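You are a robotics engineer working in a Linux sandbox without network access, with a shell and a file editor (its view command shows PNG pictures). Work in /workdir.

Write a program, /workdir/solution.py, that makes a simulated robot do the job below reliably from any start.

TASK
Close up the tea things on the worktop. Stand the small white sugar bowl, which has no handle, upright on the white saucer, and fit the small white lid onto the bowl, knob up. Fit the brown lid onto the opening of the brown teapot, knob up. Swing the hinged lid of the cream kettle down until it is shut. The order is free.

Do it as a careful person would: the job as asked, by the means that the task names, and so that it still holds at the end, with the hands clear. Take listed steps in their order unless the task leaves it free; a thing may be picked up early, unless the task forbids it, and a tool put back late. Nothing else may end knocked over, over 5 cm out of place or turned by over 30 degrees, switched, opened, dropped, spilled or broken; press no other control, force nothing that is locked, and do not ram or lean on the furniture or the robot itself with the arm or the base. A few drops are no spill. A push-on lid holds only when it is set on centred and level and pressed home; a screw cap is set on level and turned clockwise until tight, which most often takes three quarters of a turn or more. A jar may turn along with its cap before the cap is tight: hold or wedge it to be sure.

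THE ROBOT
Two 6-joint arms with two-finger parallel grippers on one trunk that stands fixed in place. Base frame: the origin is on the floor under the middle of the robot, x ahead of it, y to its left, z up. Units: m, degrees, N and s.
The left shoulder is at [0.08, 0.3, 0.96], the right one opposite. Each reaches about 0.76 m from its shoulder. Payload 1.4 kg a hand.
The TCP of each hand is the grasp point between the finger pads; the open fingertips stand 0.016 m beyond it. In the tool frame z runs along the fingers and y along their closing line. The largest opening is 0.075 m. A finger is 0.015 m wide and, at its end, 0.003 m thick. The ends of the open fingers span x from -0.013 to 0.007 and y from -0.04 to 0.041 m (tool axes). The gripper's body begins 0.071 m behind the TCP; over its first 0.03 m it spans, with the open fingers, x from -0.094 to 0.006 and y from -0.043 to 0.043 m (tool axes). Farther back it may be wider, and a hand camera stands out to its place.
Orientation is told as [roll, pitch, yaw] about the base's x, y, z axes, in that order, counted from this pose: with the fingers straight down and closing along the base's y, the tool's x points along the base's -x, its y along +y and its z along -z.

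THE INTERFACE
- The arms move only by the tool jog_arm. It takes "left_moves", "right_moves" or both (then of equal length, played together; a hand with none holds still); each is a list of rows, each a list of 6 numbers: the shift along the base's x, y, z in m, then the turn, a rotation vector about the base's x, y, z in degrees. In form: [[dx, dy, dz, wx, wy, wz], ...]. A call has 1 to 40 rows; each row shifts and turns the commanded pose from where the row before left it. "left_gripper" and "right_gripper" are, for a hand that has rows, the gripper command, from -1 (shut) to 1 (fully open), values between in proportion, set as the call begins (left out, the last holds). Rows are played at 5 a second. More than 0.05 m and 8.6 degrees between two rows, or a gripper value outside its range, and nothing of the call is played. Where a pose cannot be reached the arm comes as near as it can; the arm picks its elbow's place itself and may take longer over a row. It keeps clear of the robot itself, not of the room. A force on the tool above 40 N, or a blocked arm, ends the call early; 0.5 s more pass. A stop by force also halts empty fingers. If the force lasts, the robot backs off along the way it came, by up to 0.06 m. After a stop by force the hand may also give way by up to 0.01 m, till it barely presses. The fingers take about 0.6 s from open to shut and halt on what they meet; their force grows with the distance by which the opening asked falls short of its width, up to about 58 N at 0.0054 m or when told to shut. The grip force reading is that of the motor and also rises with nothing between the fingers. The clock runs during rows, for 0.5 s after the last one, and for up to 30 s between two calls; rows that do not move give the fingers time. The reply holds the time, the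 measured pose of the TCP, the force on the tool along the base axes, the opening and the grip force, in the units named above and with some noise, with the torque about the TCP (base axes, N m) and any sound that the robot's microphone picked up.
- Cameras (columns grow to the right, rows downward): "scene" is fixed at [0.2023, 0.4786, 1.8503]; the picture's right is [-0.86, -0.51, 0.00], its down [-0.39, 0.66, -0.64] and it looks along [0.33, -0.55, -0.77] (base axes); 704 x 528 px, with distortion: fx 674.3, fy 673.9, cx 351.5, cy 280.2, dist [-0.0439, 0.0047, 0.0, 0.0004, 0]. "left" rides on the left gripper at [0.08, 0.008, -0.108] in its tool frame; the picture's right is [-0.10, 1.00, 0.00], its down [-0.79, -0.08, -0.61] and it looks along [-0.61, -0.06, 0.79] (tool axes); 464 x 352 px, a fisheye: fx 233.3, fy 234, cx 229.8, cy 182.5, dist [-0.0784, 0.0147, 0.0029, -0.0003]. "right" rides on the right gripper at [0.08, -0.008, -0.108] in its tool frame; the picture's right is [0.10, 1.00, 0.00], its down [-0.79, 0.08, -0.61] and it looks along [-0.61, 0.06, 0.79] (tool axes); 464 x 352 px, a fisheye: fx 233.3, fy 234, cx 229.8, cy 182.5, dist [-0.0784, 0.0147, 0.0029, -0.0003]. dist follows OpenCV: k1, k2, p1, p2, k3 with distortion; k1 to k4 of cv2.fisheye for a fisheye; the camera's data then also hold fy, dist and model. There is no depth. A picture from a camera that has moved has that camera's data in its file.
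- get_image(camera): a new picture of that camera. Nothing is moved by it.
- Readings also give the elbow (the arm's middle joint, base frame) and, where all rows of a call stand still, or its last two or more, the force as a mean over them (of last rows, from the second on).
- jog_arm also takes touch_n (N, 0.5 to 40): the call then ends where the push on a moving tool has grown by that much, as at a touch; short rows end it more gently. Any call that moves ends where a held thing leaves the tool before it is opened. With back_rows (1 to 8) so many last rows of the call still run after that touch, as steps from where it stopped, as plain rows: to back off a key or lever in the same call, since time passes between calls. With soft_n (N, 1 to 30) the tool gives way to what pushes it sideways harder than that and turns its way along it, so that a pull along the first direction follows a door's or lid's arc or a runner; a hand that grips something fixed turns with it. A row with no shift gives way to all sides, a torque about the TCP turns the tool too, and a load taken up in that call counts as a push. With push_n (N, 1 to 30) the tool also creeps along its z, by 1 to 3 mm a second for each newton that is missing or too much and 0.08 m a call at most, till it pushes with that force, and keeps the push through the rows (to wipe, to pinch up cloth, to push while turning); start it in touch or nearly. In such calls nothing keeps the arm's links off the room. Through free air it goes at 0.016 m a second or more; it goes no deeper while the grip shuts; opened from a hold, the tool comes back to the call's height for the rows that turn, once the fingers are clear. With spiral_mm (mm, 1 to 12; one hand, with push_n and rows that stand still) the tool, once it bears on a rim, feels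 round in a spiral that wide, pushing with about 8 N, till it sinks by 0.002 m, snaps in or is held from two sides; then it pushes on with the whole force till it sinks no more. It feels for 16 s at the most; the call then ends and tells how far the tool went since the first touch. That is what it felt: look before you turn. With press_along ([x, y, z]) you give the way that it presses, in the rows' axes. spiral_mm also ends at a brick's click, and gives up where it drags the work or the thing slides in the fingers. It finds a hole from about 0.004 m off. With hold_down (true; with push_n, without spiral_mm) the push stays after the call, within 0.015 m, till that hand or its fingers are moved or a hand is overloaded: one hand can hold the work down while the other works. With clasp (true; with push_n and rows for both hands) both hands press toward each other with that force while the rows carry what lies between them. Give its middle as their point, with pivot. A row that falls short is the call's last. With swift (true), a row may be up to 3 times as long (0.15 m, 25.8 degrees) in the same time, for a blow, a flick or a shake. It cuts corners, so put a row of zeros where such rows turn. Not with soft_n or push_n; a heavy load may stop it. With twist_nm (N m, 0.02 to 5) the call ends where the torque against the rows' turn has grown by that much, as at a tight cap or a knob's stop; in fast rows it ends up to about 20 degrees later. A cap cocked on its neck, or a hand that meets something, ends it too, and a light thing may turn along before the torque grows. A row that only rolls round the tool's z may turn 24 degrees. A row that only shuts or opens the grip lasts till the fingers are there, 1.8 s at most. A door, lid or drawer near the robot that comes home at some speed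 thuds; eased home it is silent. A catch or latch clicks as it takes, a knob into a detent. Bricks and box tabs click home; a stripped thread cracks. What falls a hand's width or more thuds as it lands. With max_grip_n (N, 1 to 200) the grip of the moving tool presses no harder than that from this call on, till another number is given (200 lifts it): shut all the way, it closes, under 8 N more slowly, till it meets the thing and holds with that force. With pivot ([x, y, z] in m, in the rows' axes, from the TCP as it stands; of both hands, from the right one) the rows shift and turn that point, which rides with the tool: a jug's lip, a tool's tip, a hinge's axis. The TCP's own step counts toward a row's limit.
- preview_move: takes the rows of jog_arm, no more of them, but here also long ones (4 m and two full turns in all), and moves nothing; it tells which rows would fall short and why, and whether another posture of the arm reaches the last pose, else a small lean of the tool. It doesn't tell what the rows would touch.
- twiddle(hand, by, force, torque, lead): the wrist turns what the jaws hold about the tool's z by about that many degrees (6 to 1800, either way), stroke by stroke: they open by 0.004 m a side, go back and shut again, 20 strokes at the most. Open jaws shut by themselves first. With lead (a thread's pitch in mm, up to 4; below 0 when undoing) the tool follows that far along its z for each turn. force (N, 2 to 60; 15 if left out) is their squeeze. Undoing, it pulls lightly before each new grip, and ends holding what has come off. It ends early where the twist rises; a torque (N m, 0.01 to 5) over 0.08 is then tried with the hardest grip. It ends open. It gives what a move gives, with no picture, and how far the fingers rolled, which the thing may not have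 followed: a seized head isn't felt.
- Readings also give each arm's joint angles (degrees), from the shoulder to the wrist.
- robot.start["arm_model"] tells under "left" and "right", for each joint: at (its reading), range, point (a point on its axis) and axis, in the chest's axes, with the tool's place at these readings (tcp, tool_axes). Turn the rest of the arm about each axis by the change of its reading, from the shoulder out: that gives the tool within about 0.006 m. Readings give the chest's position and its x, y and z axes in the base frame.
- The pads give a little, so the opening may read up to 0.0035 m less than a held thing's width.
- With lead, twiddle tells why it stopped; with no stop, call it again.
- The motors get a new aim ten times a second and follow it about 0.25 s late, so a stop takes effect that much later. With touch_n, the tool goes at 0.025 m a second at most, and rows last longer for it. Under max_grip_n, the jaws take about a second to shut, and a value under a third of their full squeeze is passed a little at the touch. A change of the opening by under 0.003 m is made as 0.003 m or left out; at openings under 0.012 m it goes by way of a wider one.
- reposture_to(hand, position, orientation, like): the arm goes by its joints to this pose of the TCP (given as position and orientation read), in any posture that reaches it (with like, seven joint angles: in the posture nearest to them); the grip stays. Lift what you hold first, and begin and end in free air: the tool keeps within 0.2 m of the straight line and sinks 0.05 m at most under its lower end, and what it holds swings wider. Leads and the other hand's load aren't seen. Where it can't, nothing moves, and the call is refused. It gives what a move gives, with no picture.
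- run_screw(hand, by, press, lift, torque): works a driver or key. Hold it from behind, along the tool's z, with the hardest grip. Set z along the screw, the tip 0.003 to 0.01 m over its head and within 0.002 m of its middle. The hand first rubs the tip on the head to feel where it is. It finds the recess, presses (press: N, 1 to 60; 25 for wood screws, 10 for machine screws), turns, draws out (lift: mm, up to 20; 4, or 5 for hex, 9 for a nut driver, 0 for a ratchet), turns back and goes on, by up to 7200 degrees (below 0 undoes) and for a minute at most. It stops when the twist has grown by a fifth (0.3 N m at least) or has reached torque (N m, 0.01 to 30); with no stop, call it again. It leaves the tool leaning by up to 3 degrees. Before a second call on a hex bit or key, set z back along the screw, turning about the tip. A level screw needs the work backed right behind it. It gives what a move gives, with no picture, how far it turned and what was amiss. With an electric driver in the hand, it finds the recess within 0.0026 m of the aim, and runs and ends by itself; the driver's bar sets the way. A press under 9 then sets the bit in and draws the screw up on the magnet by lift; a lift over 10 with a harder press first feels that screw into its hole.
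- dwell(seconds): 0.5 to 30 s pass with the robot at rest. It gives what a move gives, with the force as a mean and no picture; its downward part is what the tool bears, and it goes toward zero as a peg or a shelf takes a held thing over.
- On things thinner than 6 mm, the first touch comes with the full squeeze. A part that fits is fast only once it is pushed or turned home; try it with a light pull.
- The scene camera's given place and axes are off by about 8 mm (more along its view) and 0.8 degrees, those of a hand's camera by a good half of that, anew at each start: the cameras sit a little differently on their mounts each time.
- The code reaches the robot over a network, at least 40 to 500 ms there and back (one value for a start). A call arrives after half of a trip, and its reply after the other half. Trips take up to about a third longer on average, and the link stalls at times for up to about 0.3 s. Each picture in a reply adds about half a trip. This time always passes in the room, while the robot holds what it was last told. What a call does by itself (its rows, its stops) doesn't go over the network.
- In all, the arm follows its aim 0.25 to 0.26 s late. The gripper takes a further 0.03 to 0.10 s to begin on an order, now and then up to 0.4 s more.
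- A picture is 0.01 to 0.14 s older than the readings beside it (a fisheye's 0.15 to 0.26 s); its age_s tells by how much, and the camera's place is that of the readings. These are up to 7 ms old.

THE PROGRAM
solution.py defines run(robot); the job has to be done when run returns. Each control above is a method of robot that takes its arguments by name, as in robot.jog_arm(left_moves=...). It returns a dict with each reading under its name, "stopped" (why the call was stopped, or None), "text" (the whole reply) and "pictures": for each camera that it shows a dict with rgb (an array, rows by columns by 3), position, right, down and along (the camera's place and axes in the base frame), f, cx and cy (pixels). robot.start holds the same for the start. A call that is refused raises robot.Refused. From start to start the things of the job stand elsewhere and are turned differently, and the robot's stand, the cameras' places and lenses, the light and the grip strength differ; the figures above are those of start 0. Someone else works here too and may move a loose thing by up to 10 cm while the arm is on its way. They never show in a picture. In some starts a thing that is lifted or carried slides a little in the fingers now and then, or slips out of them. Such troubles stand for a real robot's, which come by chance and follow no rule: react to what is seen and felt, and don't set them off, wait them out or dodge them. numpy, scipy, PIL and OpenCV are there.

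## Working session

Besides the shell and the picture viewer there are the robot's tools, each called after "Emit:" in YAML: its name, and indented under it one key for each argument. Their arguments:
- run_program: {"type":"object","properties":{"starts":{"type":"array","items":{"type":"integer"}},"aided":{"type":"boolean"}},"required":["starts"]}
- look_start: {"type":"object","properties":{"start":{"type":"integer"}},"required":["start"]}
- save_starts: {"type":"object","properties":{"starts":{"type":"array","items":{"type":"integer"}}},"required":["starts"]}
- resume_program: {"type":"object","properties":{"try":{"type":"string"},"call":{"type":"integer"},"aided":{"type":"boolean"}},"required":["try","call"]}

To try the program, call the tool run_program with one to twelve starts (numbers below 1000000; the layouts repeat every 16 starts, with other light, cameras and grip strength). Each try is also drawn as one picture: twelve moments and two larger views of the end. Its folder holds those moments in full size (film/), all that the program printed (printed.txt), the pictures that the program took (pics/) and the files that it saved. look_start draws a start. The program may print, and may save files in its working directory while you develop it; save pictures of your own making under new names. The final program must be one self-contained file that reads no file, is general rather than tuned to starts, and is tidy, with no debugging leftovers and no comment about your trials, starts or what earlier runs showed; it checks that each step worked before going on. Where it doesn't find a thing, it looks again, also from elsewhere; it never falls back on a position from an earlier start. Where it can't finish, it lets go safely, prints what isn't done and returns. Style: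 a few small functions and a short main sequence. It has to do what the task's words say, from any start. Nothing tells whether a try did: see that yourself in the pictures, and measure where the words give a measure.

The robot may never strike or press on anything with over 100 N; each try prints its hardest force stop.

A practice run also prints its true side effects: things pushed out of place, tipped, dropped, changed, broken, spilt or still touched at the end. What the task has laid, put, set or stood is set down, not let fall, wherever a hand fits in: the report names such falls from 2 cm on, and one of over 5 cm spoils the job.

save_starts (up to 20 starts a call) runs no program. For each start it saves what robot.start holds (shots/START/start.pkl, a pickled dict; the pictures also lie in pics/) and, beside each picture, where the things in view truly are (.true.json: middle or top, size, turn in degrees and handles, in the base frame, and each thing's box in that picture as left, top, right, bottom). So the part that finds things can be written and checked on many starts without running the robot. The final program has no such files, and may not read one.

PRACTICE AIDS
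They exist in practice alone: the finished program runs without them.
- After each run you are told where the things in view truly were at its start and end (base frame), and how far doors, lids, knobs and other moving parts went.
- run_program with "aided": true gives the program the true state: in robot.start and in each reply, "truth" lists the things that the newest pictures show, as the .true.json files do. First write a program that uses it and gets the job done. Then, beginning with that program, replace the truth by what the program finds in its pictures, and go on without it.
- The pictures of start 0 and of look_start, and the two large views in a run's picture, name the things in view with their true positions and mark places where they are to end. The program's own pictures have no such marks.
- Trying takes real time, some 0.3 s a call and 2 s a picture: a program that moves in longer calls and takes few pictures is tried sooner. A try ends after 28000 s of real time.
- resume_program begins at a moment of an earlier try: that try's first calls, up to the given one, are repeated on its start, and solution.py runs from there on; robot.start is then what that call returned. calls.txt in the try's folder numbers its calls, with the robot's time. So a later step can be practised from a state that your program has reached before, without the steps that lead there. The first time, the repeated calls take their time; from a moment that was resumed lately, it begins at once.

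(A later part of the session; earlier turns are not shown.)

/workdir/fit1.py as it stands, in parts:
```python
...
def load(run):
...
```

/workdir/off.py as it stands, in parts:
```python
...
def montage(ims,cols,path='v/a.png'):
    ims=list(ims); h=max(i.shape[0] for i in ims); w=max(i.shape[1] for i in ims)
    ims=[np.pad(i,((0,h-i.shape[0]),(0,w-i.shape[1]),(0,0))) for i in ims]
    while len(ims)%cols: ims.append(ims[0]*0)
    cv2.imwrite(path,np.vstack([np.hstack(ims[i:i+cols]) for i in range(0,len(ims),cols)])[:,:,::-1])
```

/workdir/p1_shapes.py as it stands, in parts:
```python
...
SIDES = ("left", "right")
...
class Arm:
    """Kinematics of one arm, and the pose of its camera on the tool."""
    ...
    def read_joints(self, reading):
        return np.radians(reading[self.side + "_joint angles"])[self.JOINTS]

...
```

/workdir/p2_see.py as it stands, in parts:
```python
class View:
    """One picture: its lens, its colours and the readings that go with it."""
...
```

```bash
cd /workdir && cat p2_see.py && cat off.py && cat t9.py
```

```text
class View:
    """One picture: its lens, its colours and the readings that go with it."""

    def __init__(self, camera, picture, joints=None, opening=None):
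        self.camera, self.picture, self.joints, self.opening = camera, picture, joints, opening
        self.pose = picture_pose(picture)
        self.rgb = cv2.GaussianBlur(picture["rgb"].astype(np.float32), (0, 0), 0.6)
        log = np.log(cv2.GaussianBlur(self.rgb, (0, 0), 0.8) + 4)
        self.tone = np.dstack([log.mean(2), log[..., 0] - log[..., 1], log[..., 1] - log[..., 2]])
        rows, columns = np.indices(log.shape[:2])
        height, width = rows.shape
        self.clear = np.zeros(rows.shape, np.float32)
        self.clear[4:-4, 4:-4] = 1
        if camera in SIDES:
            self.clear *= np.hypot(columns - width / 2, rows - height / 2) < width / 2
            self.clear *= rows < 0.74 * height
        self.unmasked = self.clear.copy()
        self.likeness = {}

    def pixels(self, points):
        """Where points given in the camera's frame show in the picture."""
        lens, k = self.picture, self.picture["dist"]
        off_axis = np.hypot(points[..., 0], points[..., 1]) + 1e-9
        angle = np.arctan2(off_axis, points[..., 2])
        if lens["model"] == "fisheye":
            radius, terms = np.minimum(angle, 1.5), [k[3], k[2], k[1], k[0], 1]
        else:
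            radius, terms = np.tan(np.minimum(angle, 1.0)), [k[4], k[1], k[0], 1]
        scale = radius * np.polyval(terms, radius ** 2) / off_axis
        return points[..., :2] * scale[..., None] * [lens["f"], lens["fy"]] + [lens["cx"], lens["cy"]]

    def pixels_and_normals(self, points, normals):
        """Pixels of outline points given in the camera's frame, and the outward directions."""
        pixels = self.pixels(points)
        along = unit(self.pixels(points + 1e-3 * np.cross(normals, points)) - pixels)
        return pixels, along[..., ::-1] * [-1, 1]

    @staticmethod
    def sample(image, pixels):
        grid = pixels.reshape(-1, pixels.shape[-2], 2).astype(np.float32)
        values = cv2.remap(image, grid[..., 0], grid[..., 1], cv2.INTER_LINEAR)
        return values.reshape(pixels.shape[:-1] + image.shape[2:])

    def mask_fingers(self, tool_in_camera):
        for edge in finger_edges(self.opening):
            corners = [self.pixels(apply(tool_in_camera, edge)).round().astype(np.int32)]
            cv2.fillPoly(self.clear, corners, 0)
            cv2.polylines(self.clear, corners, True, 0, 9)

    def rate_colours(self, wood):
        """How much each pixel looks like each material, judged against the worktop's wood."""
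        light, red, _ = np.moveaxis(self.tone - wood, 2, 0)
        self.likeness = {
            "white": expit((-red - 0.06) / 0.02) * expit((light + 0.45) / 0.12),
            "cream": expit((-red - 0.04) / 0.02),
            "brown": expit((red + 0.02) / 0.02) * expit((-light - 0.15) / 0.06),
            "dark": expit((-red - 0.02) / 0.02) * expit((-light - 0.3) / 0.08),
        }

    def rate_outline(self, pixels, normals, colour, gap):
        """Share of an outline with the right colour just inside and another just outside."""
        inside, outside = pixels - gap * normals, pixels + gap * normals
        change = (self.sample(self.tone, inside) - self.sample(self.tone, outside)) * [1, 3, 2]
        contrast = np.minimum(np.linalg.norm(change, axis=-1) / 0.25, 1)
        alike = [self.sample(self.likeness[colour], where) for where in (inside, outside)]
        clear = self.sample(self.clear, pixels)
        merit = clear * alike[0] * contrast * (1 - 0.4 * alike[1])
        return merit.sum(-1) / np.maximum(clear.sum(-1), 0.6 * clear.shape[-1])

    def find_edges(self, pixels, normals, reach):
        """Offset of the likeliest edge along each normal, and a weight for its clearness."""
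        steps = np.arange(-reach - 1, reach + 1.01, 0.5)
        line = pixels[:, None] + steps[:, None] * normals[:, None]
        across = normals[:, None, ::-1] * [1, -1]
        colour = sum(self.sample(self.rgb, line + k * across) for k in (-1, 0, 1)) / 3
        change = colour[:, 2:] - colour[:, :-2]
        grey = change.mean(2, keepdims=True)
        slope = np.sqrt(grey[..., 0] ** 2 + 4 * ((change - grey) ** 2).sum(2))
        slope /= colour.mean((1, 2))[:, None] + 8
        before, peak, after, steps = slope[:, :-2], slope[:, 1:-1], slope[:, 2:], steps[2:-2]
        merit = np.minimum(peak, 0.2) * (peak > before) * (peak >= after) * np.exp(-(steps / reach) ** 2)
        best = np.arange(len(pixels)), merit.argmax(1)
        bend = np.minimum(before[best] - 2 * peak[best] + after[best], -1e-9)
        offset = steps[best[1]] + 0.25 * np.clip((before[best] - after[best]) / bend, -1, 1)
        return offset, np.clip((peak[best] - 0.02) / 0.05, 0, 1) * (merit[best] > 0)


class World:
    """Kalman filter over the things' poses and the errors of the cameras and joints.

    A thing is (x, y, z, tilt, tilt) in the base frame, or relative to the hand that holds it.
    The kettle's lid is (bearing of its hinge, angle by which it is open).
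    """

    def __init__(self, arms):
        self.arms, self.slots, self.held, self.wood, self.last_joints = arms, {}, {}, {}, {}
        self.state, self.spread = np.zeros(0), np.zeros((0, 0))
        self.assume("scene", np.zeros(6), [0.006, 0.006, 0.011] + [0.45 * DEG] * 3)
        for side in SIDES:
            self.assume(side, np.zeros(6), [0.004, 0.004, 0.007] + [0.3 * DEG] * 3)
            self.assume(side + " joints", np.zeros(6), np.radians([0.6, 1.7, 1.6, 2.6, 1.6, 1.8]))

    def assume(self, key, mean, deviation):
        """Start this part of the estimate afresh."""
        if key not in self.slots:
            self.slots[key] = np.arange(len(mean)) + len(self.state)
            self.state = np.r_[self.state, mean]
            self.spread = np.pad(self.spread, (0, len(mean)))
        slot = self.slots[key]
        self.state[slot] = mean
        self.spread[slot, :] = self.spread[:, slot] = 0
        self.spread[slot, slot] = np.square(deviation)

    def assume_standing(self, name, place, leeway=0.03):
        self.held.pop(name, None)
        self.assume(name, [*place[:2], WORKTOP_HEIGHT, 0, 0], [leeway, leeway, 3e-4, 2e-3, 2e-3])

    def loosen(self, key, deviation):
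        self.spread[self.slots[key], self.slots[key]] += np.square(deviation)

    def value(self, key, state=None):
        return (self.state if state is None else state)[self.slots[key]]

    def things(self):
        return [name for name in PROFILE if name in self.slots]

    def true_pose(self, side, joints, pose, state=None):
        """Where something on the tool truly is that is read to be at this pose."""
        arm = self.arms[side]
        offsets = self.value(side + " joints", state)
        return arm.pose(joints + offsets) @ inverse(arm.pose(joints)) @ pose

    def pose(self, name, state=None):
        """A thing's pose in the base frame, or in the tool frame while it is held."""
        value = self.value(name, state)
        if name == KETTLE_LID:
            return (self.pose(KETTLE, state) @ frame(axes=turn(value[0] * UP))
                    @ frame([HINGE_RADIUS, 0, HINGE_HEIGHT], turn([0, value[1], 0]))
                    @ frame([-HINGE_RADIUS, 0, 0]))
        pose = frame(value[:3], turn([*value[3:], 0]))
        return self.held[name][1] @ pose if name in self.held else pose

    def place(self, name):
        return self.pose(name)[:3, 3]

    def in_camera(self, view, names, state):
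        """Poses in the camera's frame of things, of the "fingers" or of the "base"."""
        error = self.value(view.camera, state)
        from_given = inverse(frame(error[:3], turn(error[3:])))
        from_tool, given = None, view.pose
        if view.camera in SIDES:
            from_tool = from_given @ inverse(self.arms[view.camera].mount)
            given = self.true_pose(view.camera, view.joints, given, state)
        from_base = from_given @ inverse(given)
        parents = {"fingers": from_tool, "base": from_base}
        return [parents[name] if name in parents else
                (from_tool if name in self.held else from_base) @ self.pose(name, state)
                for name in names]

    def slopes(self, function, state):
        """Derivatives of a function of the state."""
        now = function(state)
        return np.transpose([(function(state + step) - now) / 1e-6 for step in 1e-6 * np.eye(len(state))])

    def marks(self, view, name, state):
        """Outline points of a thing (own frame) that the picture should show, their pixels and
        normals, and the share of the whole outline that they are."""
        pose, = self.in_camera(view, [name], state)
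        eye = inverse(pose)[:3, 3]
        if name == "fingers":
            points, normals = finger_outline(view.opening, eye)
        else:
            points, normals = outline(PROFILE[name], eye, max(0.0015, 0.008 * np.linalg.norm(eye)))
        points_seen = apply(pose, points)
        pixels, normals = view.pixels_and_normals(points_seen, normals @ pose[:3, :3].T)
        seen = view.sample(view.unmasked if name == "fingers" else view.clear, pixels) > 0.99
        others = [other for other in self.things() if other != name and self.in_sight(view, other)]
        for other, there in zip(others, self.in_camera(view, others, state)):
            back = inverse(there)
            seen &= ~hidden_by(PROFILE[other], apply(back, points_seen), back[:3, 3])
        return points[seen], pixels[seen], normals[seen], seen.mean()

    def in_sight(self, view, name):
        return name not in self.held or self.held[name][0] == view.camera

    def support(self, view, name, state):
        """Share of a thing's visible outline that lies on edges of the picture."""
        points, pixels, normals, share = self.marks(view, name, state)
        if len(points) < 12:
            return 0.0
        offset, weight = view.find_edges(pixels, normals, 2)
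        return np.mean(np.sqrt(weight) * np.exp(-(offset / 1.2) ** 2)) * min(1, share / 0.4)

    def fit(self, view, names, state, reaches=(4, 3, 2, 2)):
        """State and spread once the outlines of these things are drawn onto the edges."""
        prior = np.linalg.inv(self.spread)
        for reach in reaches:
            marks = [self.marks(view, name, state) for name in names]
            pixels, normals = (np.vstack([mark[i] for mark in marks]) for i in (1, 2))
            if not len(pixels):
                return self.state, self.spread
            offset, weight = view.find_edges(pixels, normals, reach)
            # Neighbouring points err together, so a long outline counts only so much.
            weight *= np.concatenate([np.full(len(mark[0]), 100 / (20 + len(mark[0]))) for mark in marks])

            def along_normals(trial):
                poses = self.in_camera(view, names, trial)
                points = np.vstack([apply(pose, mark[0]) for pose, mark in zip(poses, marks)])
                return (view.pixels(points) * normals).sum(1)

            slope, step = self.slopes(along_normals, state), np.zeros_like(state)
            for _ in range(5):
                robust = weight / (1 + ((offset - slope @ step) / (reach / 3)) ** 2)
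                spread = np.linalg.inv(prior + slope.T @ (robust[:, None] * slope))
                step = spread @ (slope.T @ (robust * offset) + prior @ (self.state - state))
            state = state + step
        return state, (spread + spread.T) / 2

    def scan(self, view, name, middle, radius, heights=(0.0,)):
        """Best rating and place for a thing's outline among level shifts about a place."""
        state = self.state.copy()
        state[self.slots[name][:3]] = middle
        pose, = self.in_camera(view, [name], state)
        state[self.slots[name][:3]] += 1e-3 * UP
        eye = inverse(pose)[:3, 3]
        points, normals = outline(PROFILE[name], eye, PROFILE[name][:, 0].max() / 9)
        points, normals = apply(pose, points), normals @ pose[:3, :3].T
        per_pixel = np.linalg.norm(points.mean(0)) / view.picture["f"]
        gap = max(2.5, 0.002 / per_pixel)
        line = np.linspace(-radius, radius, 2 * int(radius / (gap * per_pixel * 0.7)) + 3)
        shifts = np.stack(np.meshgrid(line, line, heights), -1).reshape(-1, 3)
        parent = pose[:3, :3] @ turn([*self.value(name)[3:], 0]).T
        pixels = view.pixels(points + (shifts @ parent.T)[:, None])
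        merit = view.rate_outline(pixels, view.pixels_and_normals(points, normals)[1], COLOUR[name], gap)
        return merit.max(), middle + shifts[merit.argmax()]

    def prepare(self, view):
        """Let the joints' errors drift with their travel, and rate the picture's colours."""
        if view.camera in SIDES:
            travel = np.linalg.norm(view.joints - self.last_joints.get(view.camera, view.joints))
            self.loosen(view.camera + " joints", 0.002 * travel + 0.02 * DEG)
            self.last_joints[view.camera] = view.joints
            view.mask_fingers(self.in_camera(view, ["fingers"], self.state)[0])
        if view.camera not in self.wood:
            grid = np.stack(np.meshgrid(np.arange(0.36, 0.7, 0.01), np.arange(-0.4, 0.3, 0.01),
                                        WORKTOP_HEIGHT), -1).reshape(-1, 3)
            pixels = view.pixels(apply(self.in_camera(view, ["base"], self.state)[0], grid))
            tones = view.sample(view.tone, pixels[view.sample(view.clear, pixels) > 0.99])
            warmth = tones[:, 1] + tones[:, 2]
            self.wood[view.camera] = np.median(tones[warmth > np.percentile(warmth, 35)], 0)
        view.rate_colours(self.wood[view.camera])
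import pickle,glob,time,json,sys
exec(open('p1_shapes.py').read()); exec(open('p2_see.py').read())
np.set_printoptions(precision=2,suppress=True,linewidth=190)
TN={'sugar bowl':BOWL,'saucer':SAUCER,'sugar bowl lid':WHITE_LID,'teapot lid':BROWN_LID,'teapot':TEAPOT}
def truth(things):
    T={TN[t['name']]:np.r_[t['centre'][:2],t['foot_top_z'][0]] for t in things if t['name'] in TN}
    for t in things:
        if t['name']=='kettle lid': T[KETTLE]=np.r_[t['pivot'][:2],.91]-[0,HINGE_RADIUS,0]
    return T
def overlay(world,view,names=None,S=2,state=None):
    im=cv2.resize(view.picture['rgb'],None,fx=S,fy=S,interpolation=cv2.INTER_CUBIC).copy()
    for n in names or [t for t in world.things() if world.in_sight(view,t)]+(['fingers'] if view.camera in SIDES else []):
        for u in world.marks(view,n,world.state if state is None else state)[1]: cv2.circle(im,tuple(np.round((u+.5)*S-.5).astype(int).tolist()),1,(0,255,0),-1)
    return im[::-1,::-1] if view.camera in SIDES else im
def montage(ims,cols,path='v/a.png'):
    ims=list(ims); h=max(i.shape[0] for i in ims); w=max(i.shape[1] for i in ims)
    ims=[np.pad(i,((0,h-i.shape[0]),(0,w-i.shape[1]),(0,0))) for i in ims]
    while len(ims)%cols: ims.append(ims[0]*0)
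    cv2.imwrite(path,np.vstack([np.hstack(ims[i:i+cols]) for i in range(0,len(ims),cols)])[:,:,::-1])
exec(open('off.py').read())
# scene detection: tile scan, list the top candidates per thing
for i in range(20):
    st=pickle.load(open(f'shots/{i}/start.pkl','rb')); T=truth(json.load(open(f'shots/{i}/pics/000_scene.true.json'))['things'])
    W=World({s:Arm(st,s) for s in SIDES}); v=View('scene',st['pictures']['scene']); W.prepare(v); t0=time.time(); o=''
    for n in T:
        W.assume_standing(n,[0,0])
        c=[W.scan(v,n,np.array([x,y,.91]),.05) for x in np.arange(.33,.88,.1) for y in np.arange(-.57,.4,.1)]
        good=max([m for m,p in c if np.linalg.norm(p-T[n])<.035]+[0]); bad=max([(m,*p[:2]) for m,p in c if np.linalg.norm(p-T[n])>=.035])
        o+=f'{n[:7]} {good:.2f}/{bad[0]:.2f} '
    print(i,o,round(time.time()-t0,1))
```

```bash
cd /workdir && python -c "
import pickle
s,log=pickle.load(open('runs/003_start4/log.pkl','rb'))
for k,side,p,R,r in log[:80]:
    if k=='jog': print(k,side,r[side+'_position'],r[side+'_orientation'],r[side+'_gripper_width'])
    else: print(k,side,list(r['pictures']),[t['name'] for t in r.get('truth',[])][:8])
"; cat fit2.py | head -80
```

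```text
jog left [0.3052, 0.2976, 1.0324] [-0.4, -0.1, -0.6] 0.0749
jog right [0.4979, -0.2987, 1.041] [-0.6, -29.4, 0.7] 0.0749
jog left [0.3295, 0.3287, 1.1468] [-0.2, -33.9, 0.6] 0.0749
jog right [0.3527, -0.3, 1.1463] [-0.2, -34.1, 0.2] 0.0749
img scene ['scene'] ['sugar bowl', 'saucer', 'sugar bowl lid', 'teapot lid', 'teapot', 'kettle lid', 'sponge']
jog left [0.296, 0.1755, 1.0059] [9.7, -23.8, -14.9] 0.0749
img left ['left'] ['sugar bowl', 'saucer', 'sugar bowl lid', 'teapot lid', 'teapot', 'kettle lid', 'sponge', 'kettle']
jog left [0.3168, 0.1729, 1.0016] [7.4, -50.5, -13.8] 0.0749
img left ['left'] ['sugar bowl', 'saucer', 'sugar bowl lid', 'teapot lid', 'teapot', 'kettle lid', 'sponge', 'kettle']
jog left [0.3292, 0.2142, 1.0188] [-7.0, -30.9, -34.3] 0.0381
img left ['left'] ['sugar bowl', 'saucer', 'sugar bowl lid', 'teapot lid', 'teapot', 'kettle lid', 'sponge', 'kettle']
jog left [0.2989, 0.2247, 1.005] [-3.4, -52.1, -33.1] 0.0189
img left ['left'] ['sugar bowl', 'saucer', 'sugar bowl lid', 'teapot lid', 'teapot', 'kettle lid', 'sponge', 'kettle']
jog left [0.3339, -0.0852, 0.9976] [-9.6, -56.0, -31.7] 0.0746
img left ['left'] ['sugar bowl', 'saucer', 'sugar bowl lid', 'teapot lid', 'teapot', 'kettle lid', 'sponge', 'top pantry counter drawer']
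jog left [0.3707, -0.0584, 1.0033] [-7.5, -57.2, -65.5] 0.0746
img left ['left'] ['sugar bowl', 'saucer', 'sugar bowl lid', 'teapot lid', 'teapot', 'kettle lid', 'sponge', 'top pantry counter drawer']
jog left [0.3513, -0.0955, 0.9938] [16.3, -56.8, -73.8] 0.0378
img left ['left'] ['sugar bowl', 'saucer', 'sugar bowl lid', 'teapot lid', 'teapot', 'kettle lid', 'top pantry counter drawer', 'sponge']
jog left [0.3473, -0.0898, 1.0089] [-8.1, -37.6, -37.7] 0.0186
img left ['left'] ['sugar bowl', 'saucer', 'sugar bowl lid', 'teapot lid', 'teapot', 'kettle lid', 'sponge', 'top pantry counter drawer']
jog left [0.4951, 0.0563, 1.0351] [6.0, -34.7, -27.5] 0.0749
img left ['left'] ['sugar bowl', 'saucer', 'sugar bowl lid', 'teapot lid', 'teapot', 'kettle lid', 'sponge', 'kettle']
jog left [0.5081, 0.0838, 1.0369] [0.2, -42.4, -40.1] 0.0749
img left ['left'] ['sugar bowl', 'saucer', 'sugar bowl lid', 'teapot lid', 'teapot', 'kettle lid', 'sponge', 'kettle']
jog left [0.5182, 0.0651, 1.0411] [-10.6, -43.7, -9.2] 0.0381
img left ['left'] ['sugar bowl', 'saucer', 'sugar bowl lid', 'teapot lid', 'teapot', 'kettle lid', 'sponge', 'kettle']
jog left [0.5108, 0.0699, 1.0292] [8.7, -43.6, -45.4] 0.0189
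img left ['left'] ['sugar bowl', 'saucer', 'sugar bowl lid', 'teapot lid', 'teapot', 'kettle lid', 'sponge', 'kettle']
jog left [0.4984, 0.0679, 1.0961] [8.3, -53.0, -5.4] 0.0749
img left ['left'] ['sugar bowl', 'saucer', 'sugar bowl lid', 'teapot lid', 'teapot', 'kettle lid', 'sponge', 'kettle']
jog left [0.5707, 0.1459, 1.1376] [15.3, -59.8, -44.2] 0.0749
img left ['left'] ['sugar bowl', 'saucer', 'sugar bowl lid', 'teapot lid', 'teapot', 'kettle lid', 'kettle', 'sponge']
jog left [0.5313, 0.1031, 1.1019] [-1.7, -44.5, -9.4] 0.0378
img left ['left'] ['sugar bowl', 'saucer', 'sugar bowl lid', 'teapot lid', 'teapot', 'kettle lid', 'sponge', 'kettle']
jog left [0.575, 0.1221, 1.1267] [-2.0, -57.6, -20.3] 0.0189
img left ['left'] ['sugar bowl', 'saucer', 'sugar bowl lid', 'teapot lid', 'teapot', 'kettle lid', 'kettle', 'sponge']
jog left [0.3908, 0.0515, 1.1049] [0.0, -30.9, -30.7] 0.0
img left ['left'] ['sugar bowl', 'saucer', 'sugar bowl lid', 'teapot lid', 'teapot', 'kettle lid', 'sponge', 'kettle']
jog left [0.4162, 0.0502, 1.0763] [0.2, -30.4, -29.2] 0.0746
jog left [0.3314, 0.329, 1.1467] [-0.2, -35.0, 0.2] 0.0746
jog right [0.3295, -0.2127, 0.9963] [9.9, -57.2, 32.4] 0.0749
img right ['right'] ['sugar bowl', 'saucer', 'sugar bowl lid', 'teapot lid', 'teapot', 'kettle lid', 'sponge', 'top pantry counter drawer']
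jog right [0.3596, -0.1432, 1.0086] [-12.1, -38.1, 32.1] 0.0749
img right ['right'] ['sugar bowl', 'saucer', 'sugar bowl lid', 'teapot lid', 'teapot', 'kettle lid', 'sponge', 'top pantry counter drawer']
jog right [0.3761, -0.1358, 1.0056] [-7.6, -16.2, 6.9] 0.0381
img right ['right'] ['sugar bowl', 'saucer', 'sugar bowl lid', 'teapot lid', 'teapot', 'kettle lid', 'sponge', 'top pantry counter drawer']
jog right [0.3755, -0.1791, 1.0206] [7.5, -32.7, 38.7] 0.0189
img right ['right'] ['sugar bowl', 'saucer', 'sugar bowl lid', 'teapot lid', 'teapot', 'kettle lid', 'sponge', 'top pantry counter drawer']
jog right [0.5232, -0.3014, 1.0068] [4.9, -26.4, 21.6] 0.0746
img right ['right'] ['sugar bowl', 'saucer', 'sugar bowl lid', 'teapot lid', 'teapot', 'kettle lid', 'top pantry counter drawer', 'sponge']
jog right [0.482, -0.2705, 0.9971] [-4.0, -27.6, 10.7] 0.0746
img right ['right'] ['sugar bowl', 'saucer', 'sugar bowl lid', 'teapot lid', 'teapot', 'kettle lid', 'top pantry counter drawer', 'sponge']
jog right [0.5164, -0.2245, 1.0298] [-1.8, -39.7, -3.0] 0.0378
img right ['right'] ['sugar bowl', 'saucer', 'sugar bowl lid', 'teapot lid', 'teapot', 'kettle lid', 'top pantry counter drawer', 'sponge']
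jog right [0.5096, -0.1796, 1.0473] [-8.9, -32.3, -10.1] 0.0186
img right ['right'] ['sugar bowl', 'saucer', 'sugar bowl lid', 'teapot lid', 'teapot', 'kettle lid', 'top pantry counter drawer', 'sponge']
jog right [0.5405, -0.0034, 1.0299] [5.2, -47.4, 48.1] 0.0749
img right ['right'] ['sugar bowl', 'saucer', 'sugar bowl lid', 'teapot lid', 'teapot', 'kettle lid', 'kettle', 'sponge']
jog right [0.5712, -0.2246, 1.1167] [0.2, -53.6, 8.2] 0.0
img right ['right'] ['sugar bowl', 'saucer', 'sugar bowl lid', 'teapot lid', 'teapot', 'kettle lid', 'sponge', 'mug']
jog right [0.5943, -0.2297, 1.1103] [0.0, -55.6, 6.9] 0.0746
jog right [0.3519, -0.301, 1.1526] [-0.1, -36.2, 0.0] 0.0746
img scene ['scene'] ['sugar bowl', 'saucer', 'sugar bowl lid', 'teapot lid', 'teapot', 'kettle lid', 'sponge']
from fit1 import *
import scipy.sparse as sp, scipy.sparse.linalg as sl
C=pickle.load(open('cams.pkl','rb'))
prof={
'sugar bowl lid':mm(0,0, 33,0, 33,6, 39,6.5, 39,8, 32,12, 25,15, 16,18, 7,20, 5,24, 6,26, 8.3,27.5, 9.3,30, 9.3,33, 8,35.3, 6,36, 0,36),
'teapot lid':mm(0,0, 37,0, 37,7, 43,7.5, 43,9, 35,14, 27,18, 17,21.5, 7,24, 5,28, 6,30, 8.3,31.5, 9.3,34, 9.3,37, 8,39.3, 6,40, 0,40),
'sugar bowl':mm(0,0, 28,0, 29,5, 34,10, 38,16, 42,24, 44.5,34, 43,46, 41,53, 39,58, 39.5,63, 38,65, 36,64, 35.5,58, 41,34, 25,6, 0,6),
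'saucer':mm(0,0, 38,0, 45,6, 68,15, 68,17, 66,18, 45,11, 38,5, 0,5),
'teapot':mm(0,0, 42,0, 44,6, 52,12, 58,18, 63,28, 67,38, 70,58, 69,70, 67,80, 63,90, 57,100, 50,107, 43,112, 43,117, 41,119, 38,117, 38,108, 60,60, 0,10),
'kettle':mm(0,0, 78,0, 80,18, 80,30, 77,60, 72,100, 65,150, 58,195, 55,195, 70,40, 0,40),
}
p0={k:v.copy() for k,v in prof.items()}
SZ={'sugar bowl lid':(.039,.036),'teapot lid':(.043,.04),'sugar bowl':(.0445,.065),'saucer':(.068,.018)}
off={};o=6*len(C)
for k in prof: off[k]=o;o+=prof[k].size
ko=o;o+=2
for it,w in enumerate((4,4,3,3,2,2,2,2,1.5,1.5)):
    rows=[];cols=[];vals=[];b=[];n0=0;st=[]
    def add(cs,vs,rhs,wt):
        global n0
        m=len(rhs); rows.append(np.repeat(n0+np.arange(m),cs.shape[1]));cols.append(cs.ravel());vals.append((vs*wt[:,None]).ravel());b.append(rhs*wt);n0+=m
    for ci,c in enumerate(C):
        for k,P,Pl,uv,n,S in points(c,prof):
            if not len(P): continue
            d,q=edges(c,uv,n,w,w*.7); G=jac(c,P,n); e=Pl[:,:2]/np.linalg.norm(Pl[:,:2],axis=1)[:,None]; gr=(G[:,:2]*e).sum(1); gz=G[:,2]
            i=np.floor(S).astype(int);u=S-i;j=np.minimum(i+1,len(prof[k])-1)
            cs=np.c_[np.tile(6*ci+np.arange(6),(len(P),1)),off[k]+2*i,off[k]+2*i+1,off[k]+2*j,off[k]+2*j+1,np.full(len(P),ko),np.full(len(P),ko+1)]
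            vs=np.c_[-G,-np.cross(P-c.p,G),gr*(1-u),gz*(1-u),gr*u,gz*u,G[:,:2]*(k=='kettle')]
            add(cs,vs,d,np.sqrt(q/(1+(d/(w/4))**2))); st.append(d[q>.3])
        add(6*ci+np.arange(6)[:,None],np.ones((6,1)),np.zeros(6),np.r_[[100.]*3,[10.]*3])
    for k in prof:
        m=prof[k].size; wt=np.full(m,1000.); wt[[0,1,3,m-2]]=1e6
        add(off[k]+np.arange(m)[:,None],np.ones((m,1)),(p0[k]-prof[k]).ravel(),wt)
        add(off[k]+np.arange(m)[:,None],np.ones((m,1)),np.zeros(m),np.full(m,2000.))
        add(off[k]+np.c_[np.arange(m-2),np.arange(2,m)],np.tile([1.,-1],(m-2,1)),((p0[k]-prof[k]).ravel()[:-2]-(p0[k]-prof[k]).ravel()[2:]),np.full(m-2,2000.))
        if k in SZ:
            for a in(0,1):
                i=prof[k][:,a].argmax(); add(np.array([[off[k]+2*i+a]]),np.ones((1,1)),np.array([SZ[k][a]-prof[k][i,a]]),np.array([3e4]))
    A=sp.csr_matrix((np.concatenate(vals),(np.concatenate(rows),np.concatenate(cols))),shape=(n0,o)); b=np.concatenate(b)
    x=sl.spsolve((A.T@A+sp.eye(o)*1e-3).tocsc(),A.T@b)*1.3
    for ci,c in enumerate(C):
        c.p=c.p+x[6*ci:6*ci+3]; c.R=Rot.from_rotvec(x[6*ci+3:6*ci+6]).as_matrix()@c.R; c.T['kettle']=c.T['kettle']+np.r_[x[ko:],0]
    for k in prof: prof[k]=prof[k]+x[off[k]:off[k]+prof[k].size].reshape(-1,2)
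    st=np.concatenate(st); print(w,(np.abs(st)<.5).mean(),np.median(np.abs(st)),C[0].T['kettle']*1000)
for k in prof: print(k,(prof[k]*1000).round(1).tolist())
pickle.dump((C,prof),open('cams2.pkl','wb'))
```

View /workdir/start0/pics/000_scene.png

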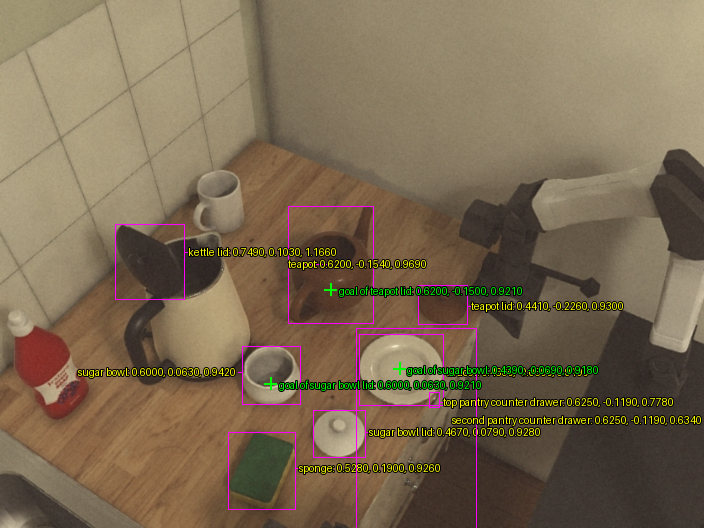

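```bash
cd /workdir && cat >> off.py <<'EOF'
def load_run(path):
    s,log=pickle.load(open(path+'/log.pkl','rb'))
    st=pickle.load(open(f'shots/{s}/start.pkl','rb'))
    arms={k:Arm(st,k) for k in SIDES}; out=[]; last=st
    for k,side,p,R,r in log:
        if k=='jog': last=r
        else:
            for cam,pic in r['pictures'].items():
                v=View(cam,pic,*( (arms[cam].read_joints(last),last[cam+'_gripper_width']) if cam in SIDES else ()))
                v.truth=r.get('truth',[]); v.reading=last; out.append(v)
    return st,arms,out
EOF
cat > t10.py <<'EOF'
exec(open('off.py').read())
st,arms,V=load_run('runs/003_start4')
ims=[]
for w in (.075,.038,.019,0):
    vs=[v for v in V if v.camera=='left' and abs(v.opening-w)<.003]
    v=vs[len(vs)//2]
    im=v.picture['rgb'][130:300,110:350].astype(np.float32)
    im=(255*(im/255)**.6).astype(np.uint8)
    ims.append(cv2.resize(im,None,fx=3.3,fy=3.3,interpolation=cv2.INTER_CUBIC))
montage(ims,2)
EOF
python t10.py
```

```text
Traceback (most recent call last):
  File "/workdir/t10.py", line 2, in <module>
    st,arms,V=load_run('runs/003_start4')
              ~~~~~~~~^^^^^^^^^^^^^^^^^^^
  File "<string>", line 22, in load_run
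OSError: [Errno 36] File name too long: "shots/{'stopped': None, 'text': 'time_s: 0.0\\nleft_position: [0.3059, 0.2977, 1.0291]\\nleft_orientation: [-0.4, -0.1, -0.6]\\nleft_contact_force: [-0.1, -0.1, 0.3]\\nleft_ft_torque: [-0.01, 0.0, -0.01]\\nleft_gripper_width: 0.0749\\nleft_gripper_force: 0.2\\nleft_joint angles: [0.3, 4.7, 0.0, 88.5, 86.8, 89.6, -0.3]\\nleft_elbow: [0.1021, 0.3001, 1.2231]\\nright_position: [0.498, -0.2989, 1.036]\\nright_orientation: [-0.6, -29.1, 0.6]\\nright_contact_force: [0.7, 0.2, -0.3]\\nright_ft_torque: [-0.03, -0.03, -0.01]\\nright_gripper_width: 0.0749\\nright_gripper_force: 0.1\\nright_joint angles: [0.3, 21.1, 0.0, 68.7, 61.2, 90.4, -0.3]\\nright_elbow: [0.1749, -0.2988, 1.206]\\nchest position: [0.0001, -0.0, 0.9601]\\nchest axes: [[1.0, 0.0, 0.0], [0.0, 1.0, 0.0], [0.0, 0.0, 1.0]]', 'time_s': 0.0, 'left_position': [0.3059, 0.2977, 1.0291], 'left_orientation': [-0.4, -0.1, -0.6], 'left_contact_force': [-0.1, -0.1, 0.3], 'left_ft_torque': [-0.01, 0.0, -0.01], 'left_gripper_width': 0.0749, 'left_gripper_force': 0.2, 'left_joint angles': [0.3, 4.7, 0.0, 88.5, 86.8, 89.6, -0.3], 'left_elbow': [0.1021, 0.3001, 1.2231], 'right_position': [0.498, -0.2989, 1.036], 'right_orientation': [-0.6, -29.1, 0.6], 'right_contact_force': [0.7, 0.2, -0.3], 'right_ft_torque': [-0.03, -0.03, -0.01], 'right_gripper_width': 0.0749, 'right_gripper_force': 0.1, 'right_joint angles': [0.3, 21.1, 0.0, 68.7, 61.2, 90.4, -0.3], 'right_elbow': [0.1749, -0.2988, 1.206], 'chest position': [0.0001, -0.0, 0.9601], 'chest axes': [[1.0, 0.0, 0.0], [0.0, 1.0, 0.0], [0.0, 0.0, 1.0]], 'truth': [{'name': 'sugar bowl', 'centre': [0.56, 0.038, 0.942], 'size': [0.089, 0.089, 0.065], 'yaw': -84.0, 'tilt': 0, 'foot_top_z': [0.91, 0.975]}, {'name': 'saucer', 'centre': [0.394, -0.146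, 0.919], 'size': [0.136, 0.136, 0.018], 'yaw': -150.0, 'tilt': 0, 'foot_top_z': [0.91, 0.928]}, {'name': 'sugar bowl lid', 'centre': [0.365, 0.173, 0.928], 'size': [0.078, 0.078, 0.036], 'yaw': 99.0, 'tilt': 0, 'foot_top_z': [0.91, 0.946], 'handles': [[0.365, 0.173, 0.942]]}, {'name': 'teapot lid', 'centre': [0.449, -0.37, 0.93], 'size': [0.086, 0.086, 0.04], 'yaw': -126.0, 'tilt': 0, 'foot_top_z': [0.91, 0.95], 'handles': [[0.449, -0.37, 0.946]]}, {'name': 'teapot', 'centre': [0.686, -0.235, 0.969], 'size': [0.253, 0.14, 0.119], 'yaw': 75.0, 'tilt': 0, 'foot_top_z': [0.91, 1.029], 'handles': [[0.717, -0.119, 0.978]]}, {'name': 'kettle lid', 'centre': [0.699, 0.103, 1.166], 'handles': [[0.7, 0.124, 1.186]], 'moves': 'turns', 'axis': [-1.0, 0.0, 0.0], 'pivot': [0.7, 0.112, 1.109], 'now': 81.8, 'shut_open': [0.0, 82.0]}, {'name': 'sponge', 'centre': [0.478, 0.19, 0.926], 'corners': [[0.439, 0.228, 0.913], [0.458, 0.14, 0.913], [0.517, 0.152, 0.913], [0.498, 0.24, 0.939]], 'top_z': 0.942}, {'name': 'top pantry counter drawer', 'centre': [0.575, -0.119, 0.778], 'handles': [[0.344, -0.119, 0.796]], 'moves': 'slides', 'axis': [-1.0, 0.0, 0.0], 'now': 0.0, 'shut_open': [0.0, 0.475]}, {'name': 'mug', 'centre': [0.85, -0.182, 0.957], 'size': [0.116, 0.078, 0.095], 'yaw': 90.0, 'tilt': 0, 'foot_top_z': [0.91, 1.005], 'handles': [[0.85, -0.128, 0.965]]}, {'name': 'kettle', 'centre': [0.7, 0.081, 1.008], 'size': [0.219, 0.156, 0.196], 'yaw': 90.0, 'tilt': 0, 'foot_top_z': [0.91, 1.106], 'handles': [[0.7, 0.175, 1.023]]}, {'name': 'second pantry counter drawer', 'centre': [0.575, -0.119, 0.634], 'handles': [[0.344, -0.119, 0.652]], 'moves': 'slides', 'axis': [-1.0, 0.0, 0.0], 'now': 0.0, 'shut_open': [0.0, 0.475]}], 'pictures': {'scene': {'position': array([-0.4 ,  0.89,  2.25]), 'right':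 array([-0.71, -0.7 ,  0.  ]), 'down': array([-0.47,  0.48, -0.74]), 'along': array([ 0.52, -0.53, -0.67]), 'f': 711.5, 'cx': 351.5, 'cy': 280.2, 'fy': 711.0, 'dist': array([-0.04,  0.  ,  0.  ,  0.  ,  0.  ]), 'model': 'radial', 'age_s': 0.03, 'rgb': array([[[137, 127,  99],\n        [138, 127, 100],\n        [136, 126,  99],\n        ...,\n        [156, 144, 117],\n        [157, 144, 117],\n        [157, 144, 117]],\n\n       [[137, 127,  99],\n        [136, 126,  99],\n        [136, 125,  98],\n        ...,\n        [157, 144, 117],\n        [157, 144, 117],\n        [157, 143, 117]],\n\n       [[137, 127,  99],\n        [136, 126,  99],\n        [137, 126,  99],\n        ...,\n        [156, 144, 117],\n        [156, 143, 116],\n        [157, 144, 117]],\n\n       ...,\n\n       [[ 96,  75,  58],\n        [ 87,  69,  53],\n        [ 90,  76,  60],\n        ...,\n        [ 78,  62,  52],\n        [ 78,  62,  53],\n        [ 78,  63,  53]],\n\n       [[107,  83,  63],\n        [ 96,  76,  58],\n        [ 89,  72,  55],\n        ...,\n        [ 78,  62,  52],\n        [ 77,  62,  53],\n        [ 78,  63,  53]],\n\n       [[107,  81,  58],\n        [102,  79,  59],\n        [ 91,  72,  55],\n        ...,\n        [ 78,  63,  53],\n        [ 78,  63,  53],\n        [ 79,  63,  54]]], shape=(528, 704, 3), dtype=uint8)}, 'right': {'position': array([ 0.38, -0.31,  1.09]), 'right': array([-0.09,  0.99, -0.06]), 'down': array([0.39, 0.09, 0.92]), 'along': array([ 0.92,  0.06, -0.4 ]), 'f': 233.3, 'cx': 229.8, 'cy': 182.5, 'fy': 234.0, 'dist': array([-0.08,  0.01,  0.  , -0.  ]), 'model': 'fisheye', 'age_s': 0.221, 'rgb': array([[[1, 0, 0],\n        [0, 1, 1],\n        [3, 2, 3],\n        ...,\n        [0, 0, 1],\n        [0, 0, 0],\n        [0, 0, 0]],\n\n       [[1, 0, 1],\n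        [0, 1, 0],\n        [1, 0, 0],\n        ...,\n        [1, 0, 0],\n        [0, 0, 0],\n        [0, 0, 0]],\n\n       [[0, 0, 0],\n        [1, 1, 0],\n        [0, 0, 0],\n        ...,\n        [2, 1, 1],\n        [1, 0, 1],\n        [0, 0, 0]],\n\n       ...,\n\n       [[2, 0, 2],\n        [0, 0, 0],\n        [0, 0, 0],\n        ...,\n        [0, 0, 0],\n        [0, 0, 0],\n        [0, 0, 0]],\n\n       [[0, 3, 2],\n        [2, 2, 1],\n        [0, 0, 0],\n        ...,\n        [0, 0, 0],\n        [0, 0, 0],\n        [0, 0, 0]],\n\n       [[0, 0, 0],\n        [0, 0, 0],\n        [0, 0, 0],\n        ...,\n        [1, 0, 2],\n        [2, 2, 3],\n        [0, 0, 0]]], shape=(352, 464, 3), dtype=uint8)}, 'left': {'position': array([0.23, 0.31, 1.14]), 'right': array([ 0.11,  0.99, -0.01]), 'down': array([ 0.79, -0.08,  0.61]), 'along': array([ 0.61, -0.07, -0.79]), 'f': 233.3, 'cx': 229.8, 'cy': 182.5, 'fy': 234.0, 'dist': array([-0.08,  0.01,  0.  , -0.  ]), 'model': 'fisheye', 'age_s': 0.205, 'rgb': array([[[0, 1, 0],\n        [1, 0, 0],\n        [0, 0, 0],\n        ...,\n        [0, 0, 0],\n        [1, 2, 1],\n        [1, 2, 1]],\n\n       [[0, 0, 0],\n        [1, 0, 1],\n        [1, 0, 0],\n        ...,\n        [0, 0, 0],\n        [2, 2, 0],\n        [3, 3, 3]],\n\n       [[0, 0, 0],\n        [1, 0, 1],\n        [0, 0, 1],\n        ...,\n        [0, 0, 0],\n        [2, 2, 0],\n        [3, 2, 1]],\n\n       ...,\n\n       [[2, 1, 1],\n        [1, 0, 0],\n        [0, 1, 1],\n        ...,\n        [0, 0, 0],\n        [1, 1, 1],\n        [1, 0, 1]],\n\n       [[1, 0, 0],\n        [1, 0, 1],\n        [2, 1, 1],\n        ...,\n        [2, 2, 2],\n        [2, 2, 2],\n        [0, 0, 2]],\n\n       [[0, 0, 0],\n        [1, 0, 1],\n        [2, 1, 1],\n        ...,\n        [0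, 0, 0],\n        [0, 0, 0],\n        [0, 0, 0]]], shape=(352, 464, 3), dtype=uint8)}}, 'arm_model': {'left': {'at': [0.32, 4.71, 0.0, 88.46, 86.76, 89.6, -0.29], 'range': [[-148.0, 173.0], [-88.0, 118.0], [0.0, 0.0], [2.0, 175.0], [-88.0, 88.0], [2.0, 178.0], [-118.0, 118.0]], 'point': [[0.06, 0.3, -0.0409], [0.08, 0.2999, 0.0], [0.08, 0.2999, 0.0], [0.1017, 0.2997, 0.2631], [0.3496, 0.2984, 0.3094], [0.3892, 0.2982, 0.2355], [0.3498, 0.2982, 0.2001]], 'axis': [[0.0, 0.0, -1.0], [0.0055, 1.0, 0.0], [0.0, 0.0, 0.0], [0.0055, 1.0, 0.0], [0.0055, 1.0, 0.0], [1.0, -0.0055, 0.0011], [-0.0011, 0.0071, 1.0]], 'slides': [False, False, False, False, False, False, False], 'tcp': [0.3059, 0.2977, 0.0691], 'tool_axes': [[-0.9999, 0.0107, -0.0012], [0.0107, 0.9999, -0.0071], [0.0011, -0.0071, -1.0]]}, 'right': {'at': [0.3, 21.05, 0.0, 68.69, 61.15, 90.41, -0.26], 'range': [[-148.0, 173.0], [-88.0, 118.0], [0.0, 0.0], [2.0, 175.0], [-88.0, 88.0], [2.0, 178.0], [-118.0, 118.0]], 'point': [[0.06, -0.3, -0.0409], [0.08, -0.2999, 0.0], [0.08, -0.2999, 0.0], [0.1748, -0.2994, 0.2464], [0.4196, -0.2981, 0.3075], [0.4901, -0.2978, 0.2621], [0.4727, -0.2981, 0.212]], 'axis': [[0.0, 0.0, 1.0], [-0.0052, 1.0, 0.0], [0.0, 0.0, 0.0], [-0.0052, 1.0, 0.0], [-0.0052, 1.0, 0.0], [-0.8737, -0.0045, -0.4865], [0.4865, -0.0047, -0.8737]], 'slides': [False, False, False, False, False, False, False], 'tcp': [0.498, -0.2991, 0.0761], 'tool_axes': [[-0.8737, -0.0091, -0.4864], [-0.0057, 0.9999, -0.0085], [0.4865, -0.0047, -0.8737]]}}}/start.pkl"
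```

View /workdir/v/a.png

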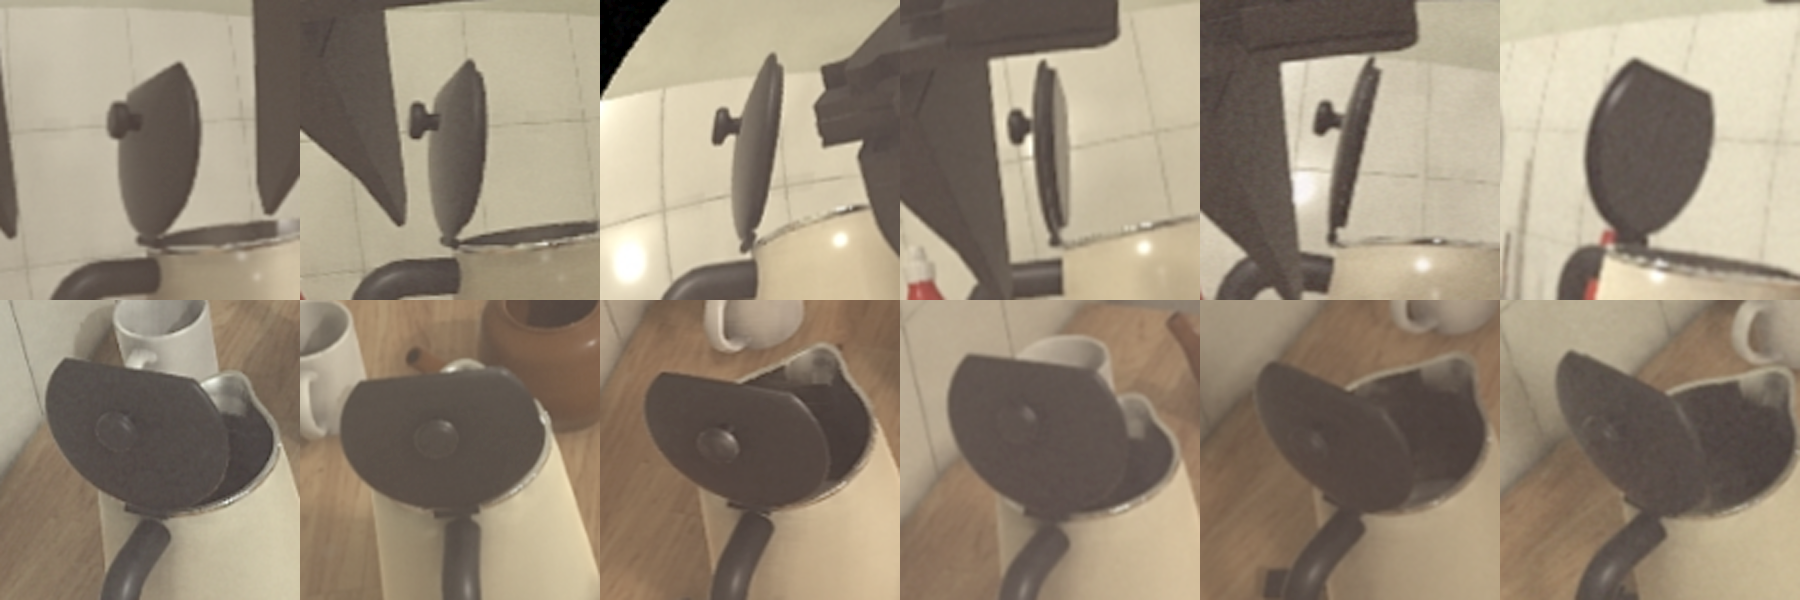

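```bash
cd /workdir && sed -i "s|    s,log=pickle.load(open(path+'/log.pkl','rb'))|    st,log=pickle.load(open(path+'/log.pkl','rb'))|; /shots\/{s}\/start.pkl/d" off.py && python t10.py 2>&1 | cut -c1-300
```

```text
(no output)
```

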